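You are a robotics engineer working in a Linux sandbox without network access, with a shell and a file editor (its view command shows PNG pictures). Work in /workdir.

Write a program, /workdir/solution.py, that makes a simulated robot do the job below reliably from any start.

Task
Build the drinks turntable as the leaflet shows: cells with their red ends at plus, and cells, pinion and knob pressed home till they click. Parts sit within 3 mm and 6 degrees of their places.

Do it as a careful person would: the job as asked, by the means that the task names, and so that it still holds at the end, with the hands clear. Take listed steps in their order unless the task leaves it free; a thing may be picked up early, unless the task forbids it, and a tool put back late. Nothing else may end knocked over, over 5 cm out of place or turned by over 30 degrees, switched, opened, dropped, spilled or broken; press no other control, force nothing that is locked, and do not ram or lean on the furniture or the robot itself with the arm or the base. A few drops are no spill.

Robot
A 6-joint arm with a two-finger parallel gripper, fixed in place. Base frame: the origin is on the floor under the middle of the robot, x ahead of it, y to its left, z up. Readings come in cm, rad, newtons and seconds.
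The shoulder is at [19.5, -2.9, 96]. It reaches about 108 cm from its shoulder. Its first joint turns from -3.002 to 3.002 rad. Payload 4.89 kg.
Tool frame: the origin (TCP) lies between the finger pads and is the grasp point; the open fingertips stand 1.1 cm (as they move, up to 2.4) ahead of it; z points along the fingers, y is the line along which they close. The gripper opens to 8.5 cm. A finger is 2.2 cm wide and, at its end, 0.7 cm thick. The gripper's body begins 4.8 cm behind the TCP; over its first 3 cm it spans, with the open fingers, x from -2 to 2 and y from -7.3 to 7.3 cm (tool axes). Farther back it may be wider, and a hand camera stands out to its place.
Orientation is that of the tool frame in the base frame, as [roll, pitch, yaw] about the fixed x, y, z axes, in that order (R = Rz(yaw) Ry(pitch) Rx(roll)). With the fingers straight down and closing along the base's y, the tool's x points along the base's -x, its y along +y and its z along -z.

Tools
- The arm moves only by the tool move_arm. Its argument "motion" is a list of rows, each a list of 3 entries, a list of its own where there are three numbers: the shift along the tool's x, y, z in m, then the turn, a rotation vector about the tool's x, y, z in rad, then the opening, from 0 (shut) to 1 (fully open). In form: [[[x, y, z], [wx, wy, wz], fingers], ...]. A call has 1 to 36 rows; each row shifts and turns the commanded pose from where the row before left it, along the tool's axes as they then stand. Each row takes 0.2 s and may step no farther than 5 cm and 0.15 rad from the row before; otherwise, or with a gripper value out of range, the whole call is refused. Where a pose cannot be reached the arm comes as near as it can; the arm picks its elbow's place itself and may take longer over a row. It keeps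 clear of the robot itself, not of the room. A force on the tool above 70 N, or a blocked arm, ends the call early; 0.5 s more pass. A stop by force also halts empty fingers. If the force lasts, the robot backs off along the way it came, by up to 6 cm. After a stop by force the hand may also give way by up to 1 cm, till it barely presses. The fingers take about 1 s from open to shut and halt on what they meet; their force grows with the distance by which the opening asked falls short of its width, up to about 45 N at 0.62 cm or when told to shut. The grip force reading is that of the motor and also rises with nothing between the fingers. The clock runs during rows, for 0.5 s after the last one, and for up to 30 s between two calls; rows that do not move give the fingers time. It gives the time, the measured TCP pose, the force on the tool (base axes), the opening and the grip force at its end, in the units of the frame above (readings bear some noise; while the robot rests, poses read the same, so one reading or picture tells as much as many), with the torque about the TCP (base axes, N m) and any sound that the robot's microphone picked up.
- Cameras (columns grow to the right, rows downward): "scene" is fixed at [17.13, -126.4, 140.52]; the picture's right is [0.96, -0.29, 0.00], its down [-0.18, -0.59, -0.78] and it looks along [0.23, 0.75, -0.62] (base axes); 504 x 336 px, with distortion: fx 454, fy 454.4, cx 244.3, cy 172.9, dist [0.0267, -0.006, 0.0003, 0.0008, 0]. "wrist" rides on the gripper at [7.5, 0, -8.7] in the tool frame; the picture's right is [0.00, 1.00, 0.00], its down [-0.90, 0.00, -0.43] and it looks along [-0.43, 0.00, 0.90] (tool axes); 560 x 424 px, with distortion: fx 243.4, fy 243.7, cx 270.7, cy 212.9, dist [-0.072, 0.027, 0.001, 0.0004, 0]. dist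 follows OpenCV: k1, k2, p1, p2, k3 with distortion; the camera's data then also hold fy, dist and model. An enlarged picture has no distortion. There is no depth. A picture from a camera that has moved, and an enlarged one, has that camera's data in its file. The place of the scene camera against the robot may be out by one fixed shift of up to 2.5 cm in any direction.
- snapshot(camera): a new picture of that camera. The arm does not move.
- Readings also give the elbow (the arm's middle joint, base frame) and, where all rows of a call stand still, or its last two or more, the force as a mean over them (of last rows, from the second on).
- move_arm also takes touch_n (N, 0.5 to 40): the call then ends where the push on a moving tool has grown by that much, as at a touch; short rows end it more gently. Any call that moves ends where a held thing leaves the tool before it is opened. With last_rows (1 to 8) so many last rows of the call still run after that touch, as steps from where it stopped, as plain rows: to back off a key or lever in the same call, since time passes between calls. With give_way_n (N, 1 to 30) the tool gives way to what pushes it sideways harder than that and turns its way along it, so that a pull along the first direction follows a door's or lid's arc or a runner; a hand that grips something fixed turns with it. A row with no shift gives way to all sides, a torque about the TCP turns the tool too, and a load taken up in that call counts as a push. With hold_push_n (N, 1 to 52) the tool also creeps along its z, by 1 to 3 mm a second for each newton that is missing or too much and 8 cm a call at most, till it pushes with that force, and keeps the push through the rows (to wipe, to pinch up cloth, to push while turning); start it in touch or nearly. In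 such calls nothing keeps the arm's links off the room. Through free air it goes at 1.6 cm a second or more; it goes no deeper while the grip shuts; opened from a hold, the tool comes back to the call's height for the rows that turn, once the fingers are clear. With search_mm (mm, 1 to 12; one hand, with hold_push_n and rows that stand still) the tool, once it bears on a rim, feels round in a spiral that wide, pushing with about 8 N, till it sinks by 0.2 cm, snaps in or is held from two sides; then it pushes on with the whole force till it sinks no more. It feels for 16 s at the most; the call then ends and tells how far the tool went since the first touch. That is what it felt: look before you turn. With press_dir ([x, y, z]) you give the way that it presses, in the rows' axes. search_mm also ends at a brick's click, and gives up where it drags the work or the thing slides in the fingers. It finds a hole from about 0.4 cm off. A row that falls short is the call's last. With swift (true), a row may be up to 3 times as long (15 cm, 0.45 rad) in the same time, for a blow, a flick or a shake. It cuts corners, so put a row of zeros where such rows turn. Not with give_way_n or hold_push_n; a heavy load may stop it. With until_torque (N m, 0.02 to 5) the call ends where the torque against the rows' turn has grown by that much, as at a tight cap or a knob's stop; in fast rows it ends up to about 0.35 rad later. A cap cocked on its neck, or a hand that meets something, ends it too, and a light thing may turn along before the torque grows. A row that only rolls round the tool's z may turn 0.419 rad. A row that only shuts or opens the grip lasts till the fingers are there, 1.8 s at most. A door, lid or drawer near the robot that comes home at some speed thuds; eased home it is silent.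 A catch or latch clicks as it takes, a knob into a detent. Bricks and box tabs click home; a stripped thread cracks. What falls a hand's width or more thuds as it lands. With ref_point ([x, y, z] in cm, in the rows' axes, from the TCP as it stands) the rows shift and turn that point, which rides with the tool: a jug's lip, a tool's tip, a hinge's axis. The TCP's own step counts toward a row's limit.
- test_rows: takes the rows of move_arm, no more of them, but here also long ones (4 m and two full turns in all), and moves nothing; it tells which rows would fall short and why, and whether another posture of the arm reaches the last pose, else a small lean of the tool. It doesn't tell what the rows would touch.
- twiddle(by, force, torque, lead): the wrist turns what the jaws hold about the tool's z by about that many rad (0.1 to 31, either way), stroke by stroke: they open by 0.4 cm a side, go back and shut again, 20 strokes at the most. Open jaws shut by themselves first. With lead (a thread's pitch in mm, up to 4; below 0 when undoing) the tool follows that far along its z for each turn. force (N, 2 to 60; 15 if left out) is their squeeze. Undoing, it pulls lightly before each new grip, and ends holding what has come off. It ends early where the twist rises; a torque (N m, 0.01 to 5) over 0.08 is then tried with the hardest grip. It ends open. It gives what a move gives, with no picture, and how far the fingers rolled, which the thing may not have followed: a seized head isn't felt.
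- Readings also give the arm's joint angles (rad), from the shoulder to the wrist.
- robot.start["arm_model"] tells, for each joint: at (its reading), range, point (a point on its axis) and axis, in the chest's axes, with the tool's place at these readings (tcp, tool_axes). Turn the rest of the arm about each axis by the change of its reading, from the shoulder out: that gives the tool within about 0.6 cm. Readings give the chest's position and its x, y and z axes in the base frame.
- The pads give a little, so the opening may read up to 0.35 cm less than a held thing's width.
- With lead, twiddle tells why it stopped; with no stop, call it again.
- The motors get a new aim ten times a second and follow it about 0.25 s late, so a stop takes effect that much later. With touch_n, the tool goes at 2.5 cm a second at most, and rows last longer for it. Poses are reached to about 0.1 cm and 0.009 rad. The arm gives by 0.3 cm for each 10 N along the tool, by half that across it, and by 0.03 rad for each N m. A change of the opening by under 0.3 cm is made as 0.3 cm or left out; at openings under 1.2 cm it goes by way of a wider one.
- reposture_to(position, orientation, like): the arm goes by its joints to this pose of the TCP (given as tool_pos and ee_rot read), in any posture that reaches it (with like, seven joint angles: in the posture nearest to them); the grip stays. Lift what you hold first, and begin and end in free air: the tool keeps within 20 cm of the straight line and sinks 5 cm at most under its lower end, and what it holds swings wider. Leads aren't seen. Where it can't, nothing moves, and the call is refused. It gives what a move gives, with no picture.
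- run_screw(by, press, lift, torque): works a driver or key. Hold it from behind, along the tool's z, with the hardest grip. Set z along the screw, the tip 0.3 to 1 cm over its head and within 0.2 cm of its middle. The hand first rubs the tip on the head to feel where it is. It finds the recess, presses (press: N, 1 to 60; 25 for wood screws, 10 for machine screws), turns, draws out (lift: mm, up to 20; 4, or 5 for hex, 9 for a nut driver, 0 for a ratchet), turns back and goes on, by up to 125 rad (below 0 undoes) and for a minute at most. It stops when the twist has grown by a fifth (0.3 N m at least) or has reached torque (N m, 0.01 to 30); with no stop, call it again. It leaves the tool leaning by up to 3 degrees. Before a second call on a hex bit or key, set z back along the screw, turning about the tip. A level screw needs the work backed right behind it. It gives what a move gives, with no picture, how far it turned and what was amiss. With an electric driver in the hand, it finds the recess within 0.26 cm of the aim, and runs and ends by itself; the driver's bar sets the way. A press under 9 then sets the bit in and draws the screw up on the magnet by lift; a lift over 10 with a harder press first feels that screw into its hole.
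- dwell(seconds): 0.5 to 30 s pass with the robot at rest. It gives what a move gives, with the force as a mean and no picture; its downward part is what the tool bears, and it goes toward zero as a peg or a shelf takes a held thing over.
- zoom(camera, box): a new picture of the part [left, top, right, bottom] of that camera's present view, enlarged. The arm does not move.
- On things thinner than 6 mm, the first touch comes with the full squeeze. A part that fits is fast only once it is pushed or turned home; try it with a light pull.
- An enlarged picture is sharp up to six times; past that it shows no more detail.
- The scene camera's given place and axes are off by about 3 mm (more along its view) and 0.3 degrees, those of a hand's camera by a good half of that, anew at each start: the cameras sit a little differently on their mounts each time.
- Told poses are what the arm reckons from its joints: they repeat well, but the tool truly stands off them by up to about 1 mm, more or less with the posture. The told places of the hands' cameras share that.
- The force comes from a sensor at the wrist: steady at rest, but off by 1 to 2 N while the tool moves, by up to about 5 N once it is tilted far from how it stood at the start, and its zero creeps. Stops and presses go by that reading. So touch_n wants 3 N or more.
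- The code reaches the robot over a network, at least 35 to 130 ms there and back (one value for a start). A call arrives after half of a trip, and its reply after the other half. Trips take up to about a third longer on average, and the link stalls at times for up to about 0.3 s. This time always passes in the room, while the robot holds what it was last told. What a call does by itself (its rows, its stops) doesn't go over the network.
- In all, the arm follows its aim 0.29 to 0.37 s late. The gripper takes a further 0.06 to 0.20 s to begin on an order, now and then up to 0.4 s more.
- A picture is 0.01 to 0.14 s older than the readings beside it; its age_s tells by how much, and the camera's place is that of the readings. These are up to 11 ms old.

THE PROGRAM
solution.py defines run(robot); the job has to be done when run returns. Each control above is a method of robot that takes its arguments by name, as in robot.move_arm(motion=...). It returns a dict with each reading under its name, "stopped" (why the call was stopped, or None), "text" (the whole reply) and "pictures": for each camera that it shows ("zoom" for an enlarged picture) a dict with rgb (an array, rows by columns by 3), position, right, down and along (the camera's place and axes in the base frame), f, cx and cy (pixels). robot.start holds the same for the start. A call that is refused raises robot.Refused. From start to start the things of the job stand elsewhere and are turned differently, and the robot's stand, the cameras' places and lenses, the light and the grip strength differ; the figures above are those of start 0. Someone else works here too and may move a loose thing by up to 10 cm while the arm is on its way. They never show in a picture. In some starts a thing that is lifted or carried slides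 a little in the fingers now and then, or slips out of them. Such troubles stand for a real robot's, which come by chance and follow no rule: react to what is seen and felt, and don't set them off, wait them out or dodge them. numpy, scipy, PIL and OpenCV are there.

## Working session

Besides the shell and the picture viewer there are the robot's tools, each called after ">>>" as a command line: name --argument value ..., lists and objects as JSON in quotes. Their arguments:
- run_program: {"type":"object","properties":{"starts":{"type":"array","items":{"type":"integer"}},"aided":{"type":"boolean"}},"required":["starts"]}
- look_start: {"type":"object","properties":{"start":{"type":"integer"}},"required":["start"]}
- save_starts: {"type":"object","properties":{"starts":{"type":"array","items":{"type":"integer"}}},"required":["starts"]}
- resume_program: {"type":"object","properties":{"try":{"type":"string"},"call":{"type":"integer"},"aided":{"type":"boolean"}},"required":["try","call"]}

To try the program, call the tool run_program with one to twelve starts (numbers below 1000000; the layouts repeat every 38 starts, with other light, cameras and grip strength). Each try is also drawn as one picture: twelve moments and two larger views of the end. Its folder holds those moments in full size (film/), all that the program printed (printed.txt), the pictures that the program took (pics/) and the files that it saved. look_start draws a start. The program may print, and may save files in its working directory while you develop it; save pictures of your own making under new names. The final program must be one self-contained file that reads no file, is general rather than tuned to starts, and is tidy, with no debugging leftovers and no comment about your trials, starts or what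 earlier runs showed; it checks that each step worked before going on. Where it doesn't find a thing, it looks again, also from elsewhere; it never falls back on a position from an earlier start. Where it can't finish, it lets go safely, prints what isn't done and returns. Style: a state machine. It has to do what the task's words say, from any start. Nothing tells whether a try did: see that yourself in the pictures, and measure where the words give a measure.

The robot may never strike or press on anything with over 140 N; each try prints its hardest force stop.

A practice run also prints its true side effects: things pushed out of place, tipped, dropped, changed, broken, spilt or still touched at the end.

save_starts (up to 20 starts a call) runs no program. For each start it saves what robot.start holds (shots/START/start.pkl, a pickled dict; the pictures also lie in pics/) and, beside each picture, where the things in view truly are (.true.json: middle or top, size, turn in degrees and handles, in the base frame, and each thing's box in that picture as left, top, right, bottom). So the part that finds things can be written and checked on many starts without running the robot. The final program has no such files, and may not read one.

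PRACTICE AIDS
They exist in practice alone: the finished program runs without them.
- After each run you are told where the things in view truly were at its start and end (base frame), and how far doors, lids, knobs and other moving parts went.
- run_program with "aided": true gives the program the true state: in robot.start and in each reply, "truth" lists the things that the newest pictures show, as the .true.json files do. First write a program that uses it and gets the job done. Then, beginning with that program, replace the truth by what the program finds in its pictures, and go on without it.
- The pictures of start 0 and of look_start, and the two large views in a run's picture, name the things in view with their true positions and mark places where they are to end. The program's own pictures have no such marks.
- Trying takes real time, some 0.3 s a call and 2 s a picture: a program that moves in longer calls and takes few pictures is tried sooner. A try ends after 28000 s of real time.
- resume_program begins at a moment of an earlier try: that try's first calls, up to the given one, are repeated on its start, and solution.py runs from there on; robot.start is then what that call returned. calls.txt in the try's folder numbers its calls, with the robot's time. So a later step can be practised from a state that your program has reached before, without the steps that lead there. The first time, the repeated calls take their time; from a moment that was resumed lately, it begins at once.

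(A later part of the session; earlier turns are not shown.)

```bash
cd /workdir && cat src/e_shapes.py src/f_eyes.py src/g_finder.py src/h_room.py
```

```text
# ---------------------------------------------------------------- the loose parts' shapes


class Shape:
    """A solid turned about its z axis.

    profile: (radius, z) from bottom to top. lines: the circles that show as lines on it.
    teeth: their count, root radius, tip radius and height, for a gear.
    """

    def __init__(self, profile, lines, teeth=None, spacing=0.1):
        self.profile = np.array(profile, float)
        self.lines = lines
        self.teeth = teeth
        self.spacing = spacing
        self.radius = teeth[2] if teeth else self.profile[:, 0].max()
        self.bottom, self.top = self.profile[0, 1], self.profile[-1, 1]
        self.middle = np.array([0, 0, (self.bottom + self.top) / 2])
        self.size = float(np.hypot(self.radius, (self.top - self.bottom) / 2))

    def points(self):
        """Points on the solid's surface."""
        spacing = 4 * self.spacing
        corners = np.insert(self.profile, 1, 0, axis=1)
        rings = np.vstack([polygon_outline(corners, spacing)[0], corners])
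        rims = [(self.radius, 0, self.teeth[3])] if self.teeth else []
        return np.vstack([circle_outline(r, z, spacing)[0] for r, _, z in [*rings, *rims]])

    def hides(self, points, eye):
        """Which of the points the solid hides from the eye; all in its own frame."""
        steps = np.geomspace(0.05, 2 * self.size, 28)[:, None, None]
        way = points + steps * unit(eye - points)
        heights = self.profile[:, 1] + 1e-4 * np.arange(len(self.profile))
        radius = np.interp(way[..., 2], heights, self.profile[:, 0], left=0, right=0)
        within = (way[..., 2] > self.bottom + 0.01) & (way[..., 2] < self.top - 0.01)
        return np.any(within & (np.hypot(way[..., 0], way[..., 1]) < radius - 0.012), axis=0)

    def silhouette(self, eye):
        """The lines along which the solid's surface turns away from the eye."""
        a, b = self.profile[:-1], self.profile[1:]
        normals = unit((b - a)[:, ::-1] * [1, -1])
        far, heading = np.hypot(*eye[:2]), heading_of(eye)
        pieces = []
        for (r0, z0), (r1, z1), (out, up) in zip(a, b, normals):
            toothed = self.teeth and z1 <= self.teeth[3]
            cosine = (out * r0 - up * (eye[2] - z0)) / max(out * far, 1e-6)
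            if abs(cosine) < 1 and np.hypot(r1 - r0, z1 - z0) > 0.3 and not toothed:
                for side in (1, -1):
                    radial = level(heading + side * np.arccos(cosine))
                    pieces.append(polygon_outline([r0 * radial + z0 * UP, r1 * radial + z1 * UP], self.spacing))
        for (r, z), before, after in zip(b[:-1], normals[:-1], normals[1:]):
            if (r, z) not in self.lines and not (self.teeth and z <= self.teeth[3]):
                points, tangents = circle_outline(r, z, self.spacing)
                reach = np.column_stack([points[:, :2] @ eye[:2] / r - r, np.full(len(points), eye[2] - z)])
                edge = (reach @ before) * (reach @ after) < 0
                pieces.append((points[edge], tangents[edge]))
        return pieces

    def teeth_outline(self):
        """The teeth's edges on the gear's upper face, and their tips on its lower face."""
        count, root, tip, height = self.teeth
        next_root = turn(2 * np.pi / count * UP) @ [root, -0.075, height]
        tooth = [polygon_outline([[root, -0.075, height], [tip, -0.04, height], [tip, 0.04, height],
                                  [root, 0.075, height], next_root], 1.0),
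                 polygon_outline([[tip, -0.04, 0], [tip, 0.04, 0]], 1.0)]
        points, tangents = joined(tooth)
        turns = [turn(heading * UP) for heading in headings(count)]
        return joined((points @ t.T, tangents @ t.T) for t in turns)

    def outline(self, view, pose, teeth=True):
        """The visible lines of the solid, as points and tangents in its own frame."""
        eye = pose.inverse()(view.camera.p)
        pieces = self.silhouette(eye) + [circle_outline(r, z, self.spacing) for r, z in self.lines]
        if self.teeth and teeth:
            points, tangents = self.teeth_outline
            facing = np.sum(unit(points[:, :2]) * unit(eye - points)[:, :2], axis=1)
            shown = (points[:, 2] > 0) | (facing > 0.25)
            if eye[2] < 0:
                points = points * [1, 1, -1] + self.teeth[3] * UP
            pieces.append((points[shown], tangents[shown]))
        points, tangents = joined(pieces)
        shown = ~self.hides(points, eye)
        return points[shown], tangents[shown]

    def plain_outline(self, view, pose):
        return self.outline(view, pose, teeth=False)


class Dish(Shape):
    """A flat cylinder with a thin rim round a sunken mat."""

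    def __init__(self, radius, height, inner, mat):
        super().__init__([(0, 0), (radius, 0), (radius, height), (0, height)],
                         [(radius, height), (inner, height)], spacing=0.3)
        self.inner, self.mat = inner, mat
        x, y, z = self.points.T
        z[(z > mat[1]) & (np.hypot(x, y) < inner)] = mat[1]

    def mat_outline(self, view, pose):
        eye = pose.inverse()(view.camera.p)
        points, tangents = circle_outline(*self.mat, self.spacing)
        at_rim = points + (eye - points) * (self.top - self.mat[1]) / max(eye[2] - self.mat[1], 0.1)
        shown = np.hypot(at_rim[:, 0], at_rim[:, 1]) < self.inner - 0.1
        return points[shown], tangents[shown]

    def outline(self, view, pose, teeth=True):
        return joined([super().outline(view, pose), self.mat_outline(view, pose)])


def gear_shape(count, hub, height, bore):
    root, tip, face, bevel = 0.05 * count - 0.1, 0.05 * count + 0.088, 0.8, 0.15
    top = [(hub, height - bevel), (hub - bevel, height)]
    return Shape([(0, 0), (root, 0), (root, face), (hub, face), *top, (0, height)],
                 [*top, (bore, height), (hub, face), (bore, 0)], (count, root, tip, face))


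PINION_SHAPE = gear_shape(22, 0.70, 2.0, 0.28)
BLUE_SHAPE = gear_shape(28, 0.75, 2.0, 0.33)
LARGE_SHAPE = gear_shape(42, 1.00, 2.5, 0.435)
KNOB_SHAPE = Shape([(0, 0), (1.18, 0), (1.2, 0.03), (1.2, 1.85), (1.189, 1.907), (1.156, 1.956),
                    (1.107, 1.989), (1.05, 2.0), (0, 2.0)], [(0.32, 0)])
CELL_SHAPE = Shape([(0, -2.51), (0.66, -2.51), (0.727, -2.44), (0.727, 2.35), (0.7, 2.385), (0.25, 2.385),
                    (0.25, 2.52), (0, 2.52)], [(0.727, 0.93), (0.25, 2.52)])
ROLLER_SHAPE = Shape([(0, -1.3), (0.3, -1.3), (0.3, -0.65), (0.95, -0.65), (1.05, -0.55), (1.05, 0.55),
                      (0.95, 0.65), (0.3, 0.65), (0.3, 1.3), (0, 1.3)], [])
PLATTER_SHAPE = Dish(9.0, 3.2, 8.665, (7.94, 2.04))


def fit_shape(views, shape, pose, free, slack):
    """Fits a shape that lies within about slack cm of the pose."""
    scale = views[-1].scale_at(pose.p)
    tight = max(1.0, scale * (0.015 if len(views) == 1 else 0.04))
    fine = max(3, 1.5 * tight)
    coarse = [r for r in slack * scale * np.array([1, 0.6, 0.35]) if r > fine] + [fine]
    pose = fit_outline(views, shape.plain_outline, pose, free, coarse).pose
    if shape.teeth:
        pose = best_tooth_phase(views[-1], shape, pose)
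        free = np.vstack([free, freedoms(turns=[pose.axis])])
    return fit_outline(views, shape.outline, pose, free, [fine] * 3 + [max(2, 1.3 * tight)], tight)


def best_tooth_phase(view, shape, pose):
    def score(turned):
        _, pixels, normals = drawn(view, turned, *shape.outline(view, turned))
        if len(pixels) == 0:
            return 0
        strength = edge_strengths(view, pixels, normals, 1.5)[0].max(axis=1)
        return np.mean(strength / (strength + 3 * EDGE_CONTRAST))

    pitch = 2 * np.pi / shape.teeth[0]
    return max((Pose(pose.p, pose.R @ turn(k * pitch * UP)) for k in np.arange(-0.5, 0.5, 1 / 12)), key=score)
# ---------------------------------------------------------------- the hand's camera

FREE_SIGHT = 0.18


class Eyes:
    """Aims the hand's camera, takes pictures and learns how the camera really sits.

    The camera's told pose is the tool's pose, then the mount, then a drift in base axes.
    """

    def __init__(self, robot, arm):
        self.robot, self.arm = robot, arm
        self.lens = robot.start['pictures']['wrist']
        self.mount = arm.pose.inverse() @ View(self.lens).told
        self.drift = Pose(np.zeros(3))
        self.seat = self.mount
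        self.cast = np.zeros(3, np.float32)
        self.pairs = []

    def seated(self, view):
        """Gives a view its tool pose and its camera's true pose."""
        view.tool = Pose(view.told.p - self.drift.p, self.drift.R.T @ view.told.R) @ self.mount.inverse()
        view.camera = view.tool @ self.seat
        return view

    def taken(self, picture):
        view = View(picture)
        view.opening, view.cast = self.arm.opening, self.cast
        self.pairs.append((self.arm.pose, view.told))
        return self.seated(view)

    def viewpoint(self, target, distance, swivel=0.0, slant=0.0, aside=FREE_SIGHT):
        """A tool pose within reach from which the camera sees the target clear of the fingers.

        The camera lies swivel rad round from the robot's side and looks down at aside + slant.
        """
        kinematics = self.arm.kinematics
        axes = hand_down(kinematics.towards_robot(target) + swivel, -slant)
        sight = axes @ [-np.sin(aside), 0, np.cos(aside)]
        return kinematics.leaned(Pose(target - distance * sight - axes @ self.seat.p, axes), target, 1.2)

    def whole(self):
        return self.taken(self.robot.snapshot(camera='wrist')['pictures']['wrist'])

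    def enlarged(self, target, radius):
        """An enlarged picture that holds a ball round the target."""
        frame = View(self.lens)
        frame.camera = self.arm.pose @ self.seat
        sideways = frame.camera.R.T[:2]
        corners = frame.project(target + radius * np.vstack([sideways, -sideways]))
        share = np.clip(np.max(np.ptp(corners, axis=0) / frame.size), 1 / 6, 0.98)
        half = share * frame.size / 2
        middle = np.clip((corners.min(axis=0) + corners.max(axis=0)) / 2, half, frame.size - half)
        box = [float(v) for v in (*(middle - half), *(middle + half))]
        return self.taken(self.robot.zoom(camera='wrist', box=box)['pictures']['zoom'])

    def learn_drift(self):
        """Splits the told camera poses seen so far into a mount and a drift."""
        def unpack(x):
            return self.mount @ Pose(x[:3], turn(x[3:6])), Pose(x[6:9], turn(x[9:]))

        def misses(x):
            mount, drift = unpack(x)
            rows = [x[6:9] / 0.3, x[9:] / 0.01]
            for tool, told in self.pairs:
                camera = tool @ mount
                rows += [(camera.p + drift.p - told.p) / 0.015,
                         rotvec_of(drift.R @ camera.R @ told.R.T) / 0.0005]
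            return np.concatenate(rows)

        self.mount, self.drift = unpack(least_squares(misses, np.zeros(12), loss='soft_l1').x)

    def learn_cast(self, view, base):
        """Takes the base's deck for grey."""
        deck = np.median((view.colours(base(grid([0, 0, 0], 5, 0.5))) + view.cast).reshape(-1, 3), axis=0)
        self.cast = deck - deck.mean()

    def calibrate(self, sightings):
        """Finds the camera's true seat from several (view, base pose) of the base at rest.

        Returns the base's pose and how many pixels the marks miss their edges by.
        """
        data = []
        for view, pose in sightings:
            points, pixels, normals = drawn(view, pose, *marks_outline())
            offsets, weights = nearest_edges(view, pixels, normals, 2.0)
            good = weights > 0
            data.append((view, points[good], (pixels + normals * offsets[:, None])[good], normals[good]))
        self.learn_drift()
        self.learn_cast(*sightings[0])

        def adopt(x):
            self.seat = self.mount @ Pose(x[:3], turn(x[3:6]))
            return nudged(sightings[0][1], x[6:] @ STANDING)

        def misses(x):
            base = adopt(x)
            rows = [x[:3] / 0.2, x[3:6] / 0.004]
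            for view, points, pixels, normals in data:
                rows.append(np.sum((self.seated(view).project(base(points)) - pixels) * normals, axis=1) / 3)
            return np.concatenate(rows)

        solved = least_squares(misses, np.zeros(10), x_scale=[1] * 3 + [0.02] * 3 + [1] * 3 + [0.05])
        return adopt(solved.x), 3 * float(np.sqrt(np.mean(solved.fun[6:] ** 2)))
# ---------------------------------------------------------------- finding parts by colour

MAP_STEP = 0.2
RED = (5, 16, 0.35)
ORANGE = (52, 11, 0.42)
BRASS = (75, 13, 0.25)
GEAR_BLUE = (228, 16, 0.25)
CELL_BLUE = (212, 16, 0.25)


def tints(tones):
    """Red over green and green over blue."""
    return tones[..., :2] - tones[..., 1:]


def colour_share(tint, colour):
    """How well tints match a colour, given as its hue, the hue's spread and its least strength."""
    hue, spread, least = colour
    off = np.degrees(wrap(np.arctan2(tint[..., 1], tint[..., 0]) - np.radians(hue)))
    return np.clip((np.linalg.norm(tint, axis=-1) - least) / 0.2, 0, 1) * np.exp(-0.5 * (off / spread) ** 4)


def ring_mean(image, inner, outer):
    steps = MAP_STEP * np.arange(-int(outer / MAP_STEP), int(outer / MAP_STEP) + 1)
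    radius = np.hypot(*np.meshgrid(steps, steps))
    kernel = ((radius >= inner) & (radius <= outer)).astype(np.float32)
    return cv2.filter2D(image.astype(np.float32), -1, kernel / kernel.sum())


class TableMap:
    """A picture laid out flat on a grid of points on the ground, with a score for each kind of part.

    hides(points, eye) tells which points something stands in front of.
    """

    def __init__(self, view, points, hides):
        self.view, self.points = view, points
        coarse = points[::4, ::4] + UP
        clear = view.inside(view.project(coarse), 4) & ~view.behind_fingers(coarse)
        clear &= (unit(view.camera.p - coarse)[..., 2] > 0.55) & ~hides(coarse, view.camera.p)
        clear = cv2.erode(clear.astype(np.uint8), np.ones((3, 3), np.uint8))
        self.seen = np.kron(clear, np.ones((4, 4)))[:len(points), :len(points)] > 0
        self.tint = tints(self.tones_at(1.1))

    def tones_at(self, height):
        return self.view.colours(self.points + height * UP)

    def spot(self, colour, inner, outer):
        share = colour_share(self.tint, colour)
        return ring_mean(share, 0, inner) - ring_mean(share, outer, outer + 0.8)

    def knob(self):
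        return self.spot(RED, 1.15, 1.7) - 4 * ring_mean(colour_share(self.tint, CELL_BLUE), 0, 1.8)

    def blue_gear(self):
        return self.spot(GEAR_BLUE, 1.3, 1.9) - 2 * ring_mean(colour_share(self.tint, RED), 0, 2.2)

    def pinion(self):
        return self.spot(BRASS, 1.05, 1.6)

    def roller(self):
        return self.spot(ORANGE, 0.7, 1.6)

    def cell(self):
        """Red beside blue; the score peaks at the cell's middle."""
        red, blue = (ring_mean(colour_share(self.tint, c), 0, 0.5) for c in (RED, CELL_BLUE))
        best = np.zeros_like(red)
        for heading in headings(36):
            def at(image, along):
                return np.roll(image, np.round(-along * level(heading)[:2] / MAP_STEP).astype(int), (0, 1))

            parts = [at(red, 1.7), at(blue, 0.2), at(blue, -1.8)]
            best = np.maximum(best, 0.5 * (np.min(parts, axis=0) + np.mean(parts, axis=0)))
        return best

    def large_gear(self):
        """A dark bore in a cream disc that is lighter and warmer than its ground."""
        top, disc = self.tones_at(2.5).mean(axis=2), self.tones_at(0.8)
        bore = ring_mean(top, 0.55, 0.9) - ring_mean(top, 0, 0.3)
        cream = disc.mean(axis=2) + 2 * np.minimum(tints(disc)[..., 1], 0.1)
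        step = ring_mean(cream, 1.3, 1.9) - ring_mean(cream, 2.3, 2.9)
        plain = np.linalg.norm(ring_mean(tints(disc), 0, 1.9), axis=2) < 0.2
        return plain * np.sqrt(np.clip(bore / 0.6, 0, 1) * np.clip(step / 0.3, 0, 1))

    def platter(self):
        """A dark mat inside a lighter ring."""
        light = self.tones_at(2.0).mean(axis=2)
        dark = np.clip((np.median(light[self.seen]) - light) / 0.9, 0, 1) if self.seen.any() else 0 * light
        return ring_mean(dark, 6.8, 7.6) - ring_mean(dark, 8.1, 8.6) / 2 - ring_mean(dark, 9.5, 10.5) / 2

    def plainness(self):
        """One on bare ground, below zero at an edge."""
        tones = cv2.GaussianBlur(self.tones_at(0), (0, 0), 1.2)
        return 1 - cv2.morphologyEx(tones, cv2.MORPH_GRADIENT, np.ones((5, 5), np.uint8)).max(axis=2) / 0.1


def mean_score(maps, scorer):
    """A score averaged over the maps that show each point; zero where none does."""
    return sum(scorer(m) * m.seen for m in maps) / np.maximum(sum(m.seen.astype(float) for m in maps), 1)


def spots(maps, scorer, apart, least):
    """The places (point, score) where the maps agree on a part, the likeliest first."""
    scores = cv2.GaussianBlur(mean_score(maps, scorer), (0, 0), 1.0).ravel()
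    keep = scores > least
    return strongest(maps[0].points.reshape(-1, 3)[keep], scores[keep], apart, 10)


def redness_ahead(view, pose):
    """Above zero where a cell at this pose shows red at its front end and blue at its back."""
    steps = np.linspace(1.2, 2.1, 5)[:, None] * pose.axis
    beside = np.linspace(-0.4, 0.4, 5)[:, None, None] * np.cross(pose.axis, unit(view.camera.p - pose.p))
    front, back = (tints(view.colours(pose.p + side * steps + beside))[..., 0] for side in (1, -1))
    return min(front.mean(), -back.mean())
# ---------------------------------------------------------------- what stands in the hand's way


def raised_points(view, others, table):
    """Points above the table, from the corners of one picture matched in pictures beside it."""
    corners = cv2.goodFeaturesToTrack(view.brightness, 900, 0.02, 4)
    if corners is None:
        return np.zeros((0, 3))
    steps = np.arange(-4, 5)
    patches = corners + np.stack(np.meshgrid(steps, steps), -1).reshape(-1, 2)

    def pattern(picture, pixels):
        values = picture.sample(pixels, picture.brightness)
        values -= values.mean(axis=1, keepdims=True)
        return values / (np.linalg.norm(values, axis=1, keepdims=True) + 0.01)

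    own = pattern(view, patches)
    ground = view.on_plane(patches, table) - view.camera.p
    depth = view.camera.p[2] - table
    shares = 1 / np.linspace(0.92, depth / max(depth - 27, 10), 70)
    match = np.array([np.min([np.sum(own * pattern(other, other.project(view.camera.p + share * ground)), axis=1)
                              for other in others], axis=0) for share in shares])
    best = match.argmax(axis=0)
    rival = np.where(np.abs(np.arange(len(shares))[:, None] - best) > 4, match, 0).max(axis=0)
    points = view.camera.p + shares[best, None] * ground.mean(axis=1)
    sure = (match.max(axis=0) > 0.85) & (match.max(axis=0) > rival + 0.15) & ~view.behind_fingers(points)
    return points[sure & (points[:, 2] > table + 1.5)]


class Slope:
    """A leaning sheet, such as a leaflet, that stands on the table."""

    def __init__(self, points, table):
        middle = points.mean(axis=0)
        normal = np.linalg.svd(points - middle, full_matrices=False)[2][2]
        normal *= np.sign(normal[2])
        along = unit(np.cross(UP, normal))
        upward = np.cross(normal, along)
        self.frame = Pose(middle - upward * (middle[2] - table) / upward[2],
                          np.column_stack([along, upward, normal]))
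        local = self.frame.inverse()(points)
        self.low = np.array([local[:, 0].min() - 3.5, 0])
        self.high = np.array([local[:, 0].max() + 3.5, max(local[:, 1].max() + 3, 33)])

    def points(self):
        x, y = np.meshgrid(*(np.linspace(a, b, int(b - a) + 1) for a, b in zip(self.low, self.high)))
        return self.frame(np.column_stack([x.ravel(), y.ravel(), np.zeros(x.size)]))

    def hides(self, points, eye):
        points, eye = self.frame.inverse()(points), self.frame.inverse()(eye)
        behind = points[..., 2] * eye[2] < 0
        met = eye + (points - eye) * eye[2] / np.where(behind, eye[2] - points[..., 2], 1)[..., None]
        return behind & np.all((met[..., :2] > self.low + [3.5, 0]) & (met[..., :2] < self.high - [3.5, 0]), axis=-1)


def find_slopes(points, table):
    """The leaning sheets among raised points."""
    chance = np.random.default_rng(0)
    slopes = []
    while len(points) >= 30:
        a, b, c = points[chance.integers(len(points), size=(3, 400))]
        normals = np.cross(b - a, c - a)
        normals /= np.linalg.norm(normals, axis=1, keepdims=True) + 1e-9
        on = np.abs(normals @ points.T - np.sum(normals * a, axis=1, keepdims=True)) < 0.6
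        on = max(on * ((np.abs(normals[:, 2:]) > 0.2) & (np.abs(normals[:, 2:]) < 0.85)), key=np.sum)
        if on.sum() < 30:
            break
        near = np.linalg.norm(points[on, None] - points[on], axis=2) < 12
        groups = connected_components(near, directed=False)[1]
        sheet = points[on][groups == np.bincount(groups).argmax()]
        if len(sheet) >= 30:
            slopes.append(Slope(sheet, table))
        points = points[~on]
    return slopes


def with_margin(points, margin):
    return np.column_stack([points, np.full(len(points), margin)])


class Hand:
    """The gripper at some opening, with its camera and, if it counts, what it holds (shape, pose)."""

    CAMERA_AND_WRIST = np.array([[[3, -3, -15], [11, 3, -7]], [[-5, -5, -32], [5, 5, -16]]], float)

    def __init__(self, opening, load=None):
        self.boxes = np.vstack([hand_boxes(opening), self.CAMERA_AND_WRIST])
        self.load = load
        corners = [corner for low, high in self.boxes for corner in itertools.product(*zip(low, high))]
        self.hull = np.vstack([corners] + ([load[1](load[0].points)] if load else []))

    def hang(self, axes):
        """How far below the TCP the hand ends when the tool has these axes."""
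        return float(-np.min(self.hull @ axes[2]))

    def clearance(self, things, tool):
        """The least gap between the hand and things (x, y, z, margin)."""
        things = things[np.hypot(*(things[:, :2] - tool.p[:2]).T) < 24 + 12 * np.hypot(*tool.axis[:2])]
        if len(things) == 0:
            return np.inf
        points = tool.inverse()(things[:, :3])
        gaps = np.maximum(self.boxes[:, :1] - points, points - self.boxes[:, 1:]).max(axis=2).min(axis=0)
        if self.load:
            shape, held = self.load
            x, y, z = held.inverse()(points).T
            beyond = [np.hypot(x, y) - shape.radius, shape.bottom - z, z - shape.top]
            gaps = np.minimum(gaps, np.max(beyond, axis=0))
        return float(np.min(gaps - things[:, 3]))
```

```bash
cd /workdir && cat src/i_parts.py src/j_bench.py
```

```text
# ---------------------------------------------------------------- the kinds of part and their seats

LEANS = (0, 0.1, -0.1, 0.2, -0.2)
PITCHES = (0, 0.15, -0.15, 0.3, -0.3, 0.5, -0.5, 0.7, 0.9)
SEAT_TOLERANCE = 0.33
TILT_TOLERANCE = np.radians(6)


@dataclass
class Grasp:
    """A tool pose at which to shut the fingers, the part's width there and the room left beside it."""

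    tool: Pose
    width: float
    room: float = 1.3

    @property
    def opening(self):
        return self.width + self.room

    def holds(self, opening):
        """Whether fingers that have shut to this opening have the part between them."""
        return self.width - min(0.45, 0.6 * self.width) < opening < self.width + 0.3


def pinch(tips, axes, width):
    """The grasp whose shut fingertips come to a point."""
    return Grasp(Pose(tips - axes[:, 2] * tip_reach(width), axes), width)


@dataclass(eq=False)
class Kind:
    """A kind of part.

    width: its thickness between the fingers. tips: where on it the fingertips go.
    entry: how far above its seat it first meets the base. catch: from how far above
    its seat it may need a push. clicks: whether it has to be pressed home.
    """

    name: str
    shape: Shape
    scorer: object
    width: float
    tips: float
    entry: float
    catch: float = 0.3
    clicks: bool = False

    pace = 3.0
    rooms = (1.3, 0.7)
    tilts = (0, 0.4, 0.8)

    def resting(self, ground, axis):
        """The pose in which the part, with its axis so, rests over a point of the ground."""
        pose = along_axis(np.zeros(3), axis)
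        middle, lowest = pose(self.shape.middle), pose(self.shape.points)[:, 2].min()
        return pose.shifted(ground - [middle[0], middle[1], lowest])

    def likeliest(self, ground, views):
        """A first guess at the pose of a part that the views show at a point of the ground."""
        return self.guesses(ground)[0]

    def misfit(self, axis):
        """How far an axis is from the way the part should lie to be taken to its seat."""
        return angle_between(axis, self.righted(axis))

    def odd_guesses(self, ground):
        """Poses in which the part may have come to rest after a fall."""
        usual = self.guesses(ground)[0].axis
        slants = [angle_between(usual, UP) + tilt for tilt in self.tilts]
        return [self.resting(ground, np.cos(slant) * UP + np.sin(slant) * level(heading))
                for slant in slants for heading in headings(1 + int(24 * abs(np.sin(slant))))]

    def sections(self):
        """The places on its axis at which the part is at its widest."""
        return [self.shape.teeth[3] / 2 if self.shape.teeth else self.shape.middle[2]]

    def rough_grasps(self, part):
        """Pinches across the part's widest section, however it lies: enough to lay it down anew."""
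        width, ground = 2 * self.shape.radius, part(self.shape.points)[:, 2].min()
        sideways = level(heading_of(part.axis) + np.pi / 2)
        for spin, pitch, section in itertools.product(headings(24), PITCHES, self.sections()):
            y = turn(spin * part.axis) @ sideways
            axes = hand_down(heading_of(y) + np.pi / 2) @ turn([-np.arcsin(y[2]), 0, 0]) @ turn([0, pitch, 0])
            centre = part([0, 0, section])
            corner = FINGER_HALF_WIDTH * abs(axes[2, 0]) + (width / 2 + 1.4) * abs(y[2])
            past = min(0.5, (centre[2] - ground - corner - 0.15) / abs(axes[2, 2]))
            if abs(y[2]) < 0.3 and past > 0.15:
                yield pinch(centre + past * axes[:, 2], axes, width)

    def laying_axes(self, held, hand, heading):
        """The tool axes with which the hand lays the held part down most nearly as it should lie."""
        options = []
        for pitch in PITCHES:
            axes = hand_down(heading, pitch)
            axis = axes @ held.axis
            axes = turn(swing(axis, self.righted(axis)) * min(1, 0.15 / (self.misfit(axis) + 1e-9))) @ axes
            if hand.hang(axes) < -np.min(held(self.shape.points) @ axes[2]):
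                options.append(axes)
        return min(options, key=lambda axes: self.misfit(axes @ held.axis), default=None)

    def aligned(self, axes, held, seat):
        """The tool pose, with axes near the given ones, that puts the held part in the seat."""
        axis = axes @ held.axis
        axes = turn(swing(axis, seat.axis * np.sign(axis @ seat.axis))) @ axes
        return Pose(seat.p - axes @ held.p, axes)

    def held_by(self, tool, part):
        """The part's pose in the hand once the fingers have shut."""
        return tool.inverse() @ part

    def pads(self, tool):
        return tool([0, 0, tip_reach(self.width) - 0.5])

    def fit_in_hand(self, view, pose):
        fit = fit_shape([view], self.shape, pose, SHIFTING_FREELY, 0.2)
        tilted = fit_shape([view], self.shape, fit.pose, freedoms(np.eye(3), [view.tool.R[:, 1]]), 0.1)
        return tilted if tilted.support > fit.support + 0.1 else fit

    def right_way_round(self, view, pose):
        return True


class Standing(Kind):
    """Stands on its foot and goes onto an upright shaft."""

    tilts = (0, 0.3, 0.6, 1.0, 1.57, 2.1, 2.7, np.pi)

    def guesses(self, ground):
        return [Pose(ground)]

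    def righted(self, axis):
        return UP

    def grasps(self, part):
        """The grasps with which the part could be seated."""
        if self.misfit(part.axis) < 0.6:
            for heading, pitch in itertools.product(headings(24), LEANS):
                tips = part.p + part.axis * (self.tips + FINGER_HALF_WIDTH * abs(pitch))
                yield pinch(tips, turn(swing(UP, part.axis)) @ hand_down(heading, pitch), self.width)

    def places(self, held, seat):
        """The tool poses that put the held part in the seat."""
        return [self.aligned(hand_down(heading), held, seat) for heading in headings(24)]


class Capped(Standing):
    """A knob, whose ends differ only by the bore in its foot."""

    def right_way_round(self, view, pose):
        eye = pose.inverse()(view.camera.p)
        if eye[2] < self.shape.top + 0.2 * np.linalg.norm(eye):
            return True
        rings = np.array([[radius * level(h) + self.shape.top * UP for h in headings(12)] for radius in (0.2, 0.6)])
        middle, round_it = view.colours(pose(rings))[..., 0]
        return np.quantile(middle, 0.3) > np.median(round_it) - 0.3


class Rimmed(Standing):
    """A wide dish that is pinched by its rim, with one fingertip down on its floor."""

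    pace = 1.5
    rooms = (1.0,)
    tilts = (0, 0.15, 0.3, 0.45)

    def grasps(self, part):
        radius, upright = self.shape.radius - self.width / 2, turn(swing(UP, part.axis))
        for heading, side, lean in itertools.product(headings(36), (1, -1), np.arange(0, 0.2, 0.03)):
            axes = turn(lean * level(heading + np.pi / 2)) @ hand_down(heading + side * np.pi / 2)
            yield pinch(part.p + upright @ (radius * level(heading) + self.tips * UP), upright @ axes, self.width)

    def rough_grasps(self, part):
        return []

    def held_by(self, tool, part):
        pads = self.pads(tool)
        sag = 0.035 * unit(np.cross(UP, part.p - pads))
        return tool.inverse() @ part.turned(swing(part.axis, -tool.axis) + sag, pads)

    def fit_in_hand(self, view, pose):
        """Follows the mat's dark edge first, with the dish hinged between the fingers."""
        shape, pads, (x, y, z) = self.shape, self.pads(view.tool), view.tool.R.T
        fits = []
        for guess in (pose.turned(sag * x, pads) for sag in (0, 0.03, -0.03)):
            for shifts, turns, reaches in (([], [x, z], [12, 6]), ([z], [x, y, z], [6, 3])):
                free = freedoms(shifts, turns, guess.p - pads)
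                guess = fit_outline([view], shape.mat_outline, guess, free, reaches, contrast=0.06).pose
            fits.append(fit_outline([view], shape.outline, guess, freedoms(np.eye(3), [x, y]), [3, 3, 2, 2]))
        return best_fit(fits)


class Lying(Kind):
    """Lies on its side and is pinched across its middle."""

    offsets = (0, 0.35, -0.35)
    directions = (1, -1)

    def guesses(self, ground):
        return [self.resting(ground + 0.3 * UP, level(heading))
                for heading in headings(48)[:48 // len(self.directions)]]

    def righted(self, axis):
        return level(heading_of(axis))

    def grasps(self, part):
        for side, roll, pitch, offset in itertools.product((1, -1), LEANS, LEANS, self.offsets):
            x = side * part.axis
            axes = hand_down(heading_of(x), np.arcsin(x[2])) @ turn([roll, 0, 0]) @ turn([0, pitch, 0])
            yield pinch(part.p + offset * part.axis + self.tips * axes[:, 2], axes, self.width)

    def places(self, held, seat):
        side = np.sign(held.axis[0])
        return [self.aligned(hand_down(heading_of(side * direction * seat.axis)), held, seat)
                .turned(roll * seat.axis, seat.p) for direction in self.directions for roll in LEANS]


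class Polarised(Lying):
    """A cell, which goes in only one way round."""

    offsets = (0,)
    directions = (1,)
    tilts = (0, 0.3, -0.3, 0.6, -0.6)

    def likeliest(self, ground, views):
        return max(self.guesses(ground), key=lambda pose: sum(max(redness_ahead(v, pose), 0) for v in views))

    def sections(self):
        return [0, 0.7, -0.7, 1.4, -1.4, 2.1, -2.1, 2.7, -2.7]

    def right_way_round(self, view, pose):
        return redness_ahead(view, pose) > 0.05


CELL = Polarised('cell', CELL_SHAPE, TableMap.cell, width=1.45, tips=0.45, entry=1.35, catch=0.85, clicks=True)
PINION = Standing('pinion', PINION_SHAPE, TableMap.pinion, width=1.4, tips=1.0, entry=1.2, catch=0.45, clicks=True)
BLUE_GEAR = Standing('blue gear', BLUE_SHAPE, TableMap.blue_gear, width=1.5, tips=1.0, entry=1.4)
LARGE_GEAR = Standing('large gear', LARGE_SHAPE, TableMap.large_gear, width=2.0, tips=1.1, entry=1.95)
ROLLER = Lying('roller', ROLLER_SHAPE, TableMap.roller, width=2.1, tips=0.55, entry=1.55)
PLATTER = Rimmed('platter', PLATTER_SHAPE, TableMap.platter, width=0.34, tips=2.0, entry=1.8, catch=0.35)
KNOB = Capped('knob', KNOB_SHAPE, TableMap.knob, width=2.4, tips=0.6, entry=1.1, catch=0.45, clicks=True)
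KINDS = (CELL, PINION, BLUE_GEAR, LARGE_GEAR, ROLLER, PLATTER, KNOB)


@dataclass(eq=False)
class Step:
    """One part to be fitted. The seat, and the pose in which it was seen there, are in the base's frame."""

    kind: Kind
    seat: Pose
    seen: Pose = None
    clicked: bool = False
    setbacks: int = 0

    def fits(self, pose, lift=0.0):
        """Whether a part at this pose sits in the seat, or up to lift cm above it."""
        middle = self.kind.shape.middle
        miss = pose(middle) - self.seat(middle)
        miss[2] -= np.clip(miss[2], 0, lift)
        tilt = angle_between(pose.axis, self.seat.axis)
        return np.linalg.norm(miss) < SEAT_TOLERANCE and tilt < TILT_TOLERANCE + lift / 3


def leaflet_steps():
    cells = [Step(CELL, along_axis([0, y, 1.05], [1, 0, 0])) for y in (4.7, -4.7)]
    gears = [Step(kind, Pose([x, 0, 0])) for kind, x in ((PINION, 6.0), (BLUE_GEAR, 3.5), (LARGE_GEAR, 0))]
    rollers = [Step(ROLLER, along_axis(6.8 * level(h) + 1.6 * UP, level(h))) for h in headings(4) + np.pi / 4]
    return cells + gears + rollers + [Step(PLATTER, Pose([0, 0, 1.0])), Step(KNOB, Pose(KNOB_SEAT))]


def meshing_turn(gear, pose, mate, mate_pose):
    """The least turn about the upright that brings a gear's teeth between those of its mate."""
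    line = heading_of(pose.p - mate_pose.p)
    phase = (mate_pose.heading - line) * mate.teeth[0] + (pose.heading - line - np.pi) * gear.teeth[0]
    return wrap(np.pi - phase) / gear.teeth[0]
# ---------------------------------------------------------------- what is known of the table

USUAL_TABLE_HEIGHT = 74.0


@dataclass(eq=False)
class Spot:
    """Where a loose part seems to lie, and how surely."""

    kind: Kind
    pose: Pose
    score: float

    @property
    def middle(self):
        return self.pose(self.kind.shape.middle)


class Bench:
    """What is known of the base, the fitted parts, the loose ones and all else on the table.

    target: the spot of the part at hand. held: that part's pose in the fingers, while they hold it.
    tried: spots that were of no use. free: (point, room) of places where a part could be laid down.
    """

    def __init__(self):
        self.steps = leaflet_steps()
        self.base = None
        self.slopes = []
        self.fixtures = np.zeros((0, 4))
        self.loose = []
        self.tried = []
        self.free = []
        self.target = None
        self.held = None

    @property
    def table(self):
        return USUAL_TABLE_HEIGHT if self.base is None else self.base.p[2] - DECK_HEIGHT

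    @property
    def fitted(self):
        return [step for step in self.steps if step.seen is not None]

    def wanted(self, kind):
        return sum(step.kind is kind and step.seen is None for step in self.steps)

    def on_base(self, points, margin=0.0):
        x, y, _ = np.moveaxis(self.base.inverse()(points), -1, 0)
        on_tab = (np.abs(x) < TAB_HALF_WIDTH + margin) & (-TAB_END - margin < y) & (y < 0)
        return on_tab | (np.hypot(x, y) < DECK_RADIUS + margin)

    def ground(self, points):
        """The points of the table, the base or the fitted platter that lie under these."""
        z = np.where(self.on_base(points), self.base.p[2], self.table)
        for step in self.fitted:
            if step.kind is PLATTER:
                on_mat = np.linalg.norm((points - self.base.p)[..., :2], axis=-1) < DECK_RADIUS
                z = np.where(on_mat, self.base(step.seat.p)[2] + PLATTER_SHAPE.mat[1], z)
        return np.concatenate([points[..., :2], z[..., None]], axis=-1)

    def hides(self, points, eye):
        """Which of the points the base or a leaning sheet hides from the eye."""
        share = (self.base.p[2] - points[..., 2:]) / (eye[2] - points[..., 2:])
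        behind_base = (share[..., 0] > 0) & self.on_base(points + share * (eye - points))
        return np.any([behind_base] + [slope.hides(points, eye) for slope in self.slopes], axis=0)

    def is_fitted(self, kind, middle):
        return any(step.kind is kind and flat_distance(self.base(step.seat.p), middle) < 1.2
                   for step in self.fitted)

    def merit(self, spot):
        return spot.score - 0.03 * max(0.0, flat_distance(spot.middle, self.base.p) - 34)

    def spots_of(self, kind):
        """The spots of a kind, the likeliest first."""
        return sorted((spot for spot in self.loose if spot.kind is kind and self.merit(spot) > 0.2),
                      key=self.merit, reverse=True)

    def next_spot(self, kind):
        """Where to look for a part next, or None. One that has fallen on the base comes first."""
        fresh = [spot for spot in self.spots_of(kind) if not any(
            old.kind is kind and flat_distance(old.middle, spot.middle) < 1.2 for old in self.tried)]
        fallen = [spot for spot in fresh if spot.score > 0.55 and self.on_base(spot.middle)]
        return next(iter(fallen + fresh), None)

    def things(self):
        """Points (x, y, z, margin) on all that the hand should keep clear of, but for its target."""
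        things = [self.fixtures]
        if self.base is not None:
            things.append(with_margin(self.base(base_points()), 0))
        things += [with_margin((self.base @ step.seat)(step.kind.shape.points), 0) for step in self.fitted]
        things += [with_margin(spot.pose(kind.shape.points), 0.15) for kind in KINDS
                   for spot in self.spots_of(kind)[:self.wanted(kind)]
                   if spot.score > 0.4 and spot is not self.target]
        return np.vstack(things)

    def note_parts(self, views, centre, half):
        """Renews the loose parts known in a square of the table from pictures of it; gives their maps."""
        points = self.ground(grid(centre, half, MAP_STEP))
        maps = [TableMap(view, points, self.hides) for view in views]

        def in_sight(spot):
            i, j = np.round((spot.middle - centre + half)[:2] / MAP_STEP).astype(int)
            border = spot.kind.shape.size / MAP_STEP
            return border < min(i, j) and max(i, j) < len(points) - border and any(m.seen[i, j] for m in maps)

        self.loose = [spot for spot in self.loose if not in_sight(spot)]
        for kind in filter(self.wanted, KINDS):
            for ground, score in spots(maps, kind.scorer, max(2.2, kind.shape.radius), 0.25):
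                spot = Spot(kind, kind.likeliest(ground, views), score)
                if in_sight(spot) and not self.is_fitted(kind, spot.middle):
                    self.loose.append(spot)
        return maps

    def note_free_places(self, maps):
        """Finds room on the bare table round the base."""
        points = maps[0].points
        bare = (mean_score(maps, TableMap.plainness) > 0) & ~self.on_base(points, 1.0)
        patches = cv2.connectedComponents(bare.astype(np.uint8), connectivity=4)[1]
        votes = np.bincount(patches[bare & self.on_base(points, 5.0)], minlength=2)
        table = np.pad(patches == max(votes.argmax(), 1), 1).astype(np.uint8)
        room = MAP_STEP * cv2.distanceTransform(table, cv2.DIST_L2, 3)[1:-1, 1:-1]
        self.free = strongest(points[room > 2.5], room[room > 2.5], 4, 80)

    def note_fitted(self, step, pose):
        step.seen = pose
        self.target = None
        self.loose = [spot for spot in self.loose if not self.is_fitted(spot.kind, spot.middle)]

    def note_let_go(self, tool):
        """The held part has left the tool here: it should lie somewhere below."""
        kind, pose = self.target.kind, tool @ self.held
        self.target.pose = kind.resting(self.ground(pose(kind.shape.middle)), kind.righted(pose.axis))
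        self.target.score = 1.0
        self.tried, self.held = [], None
```

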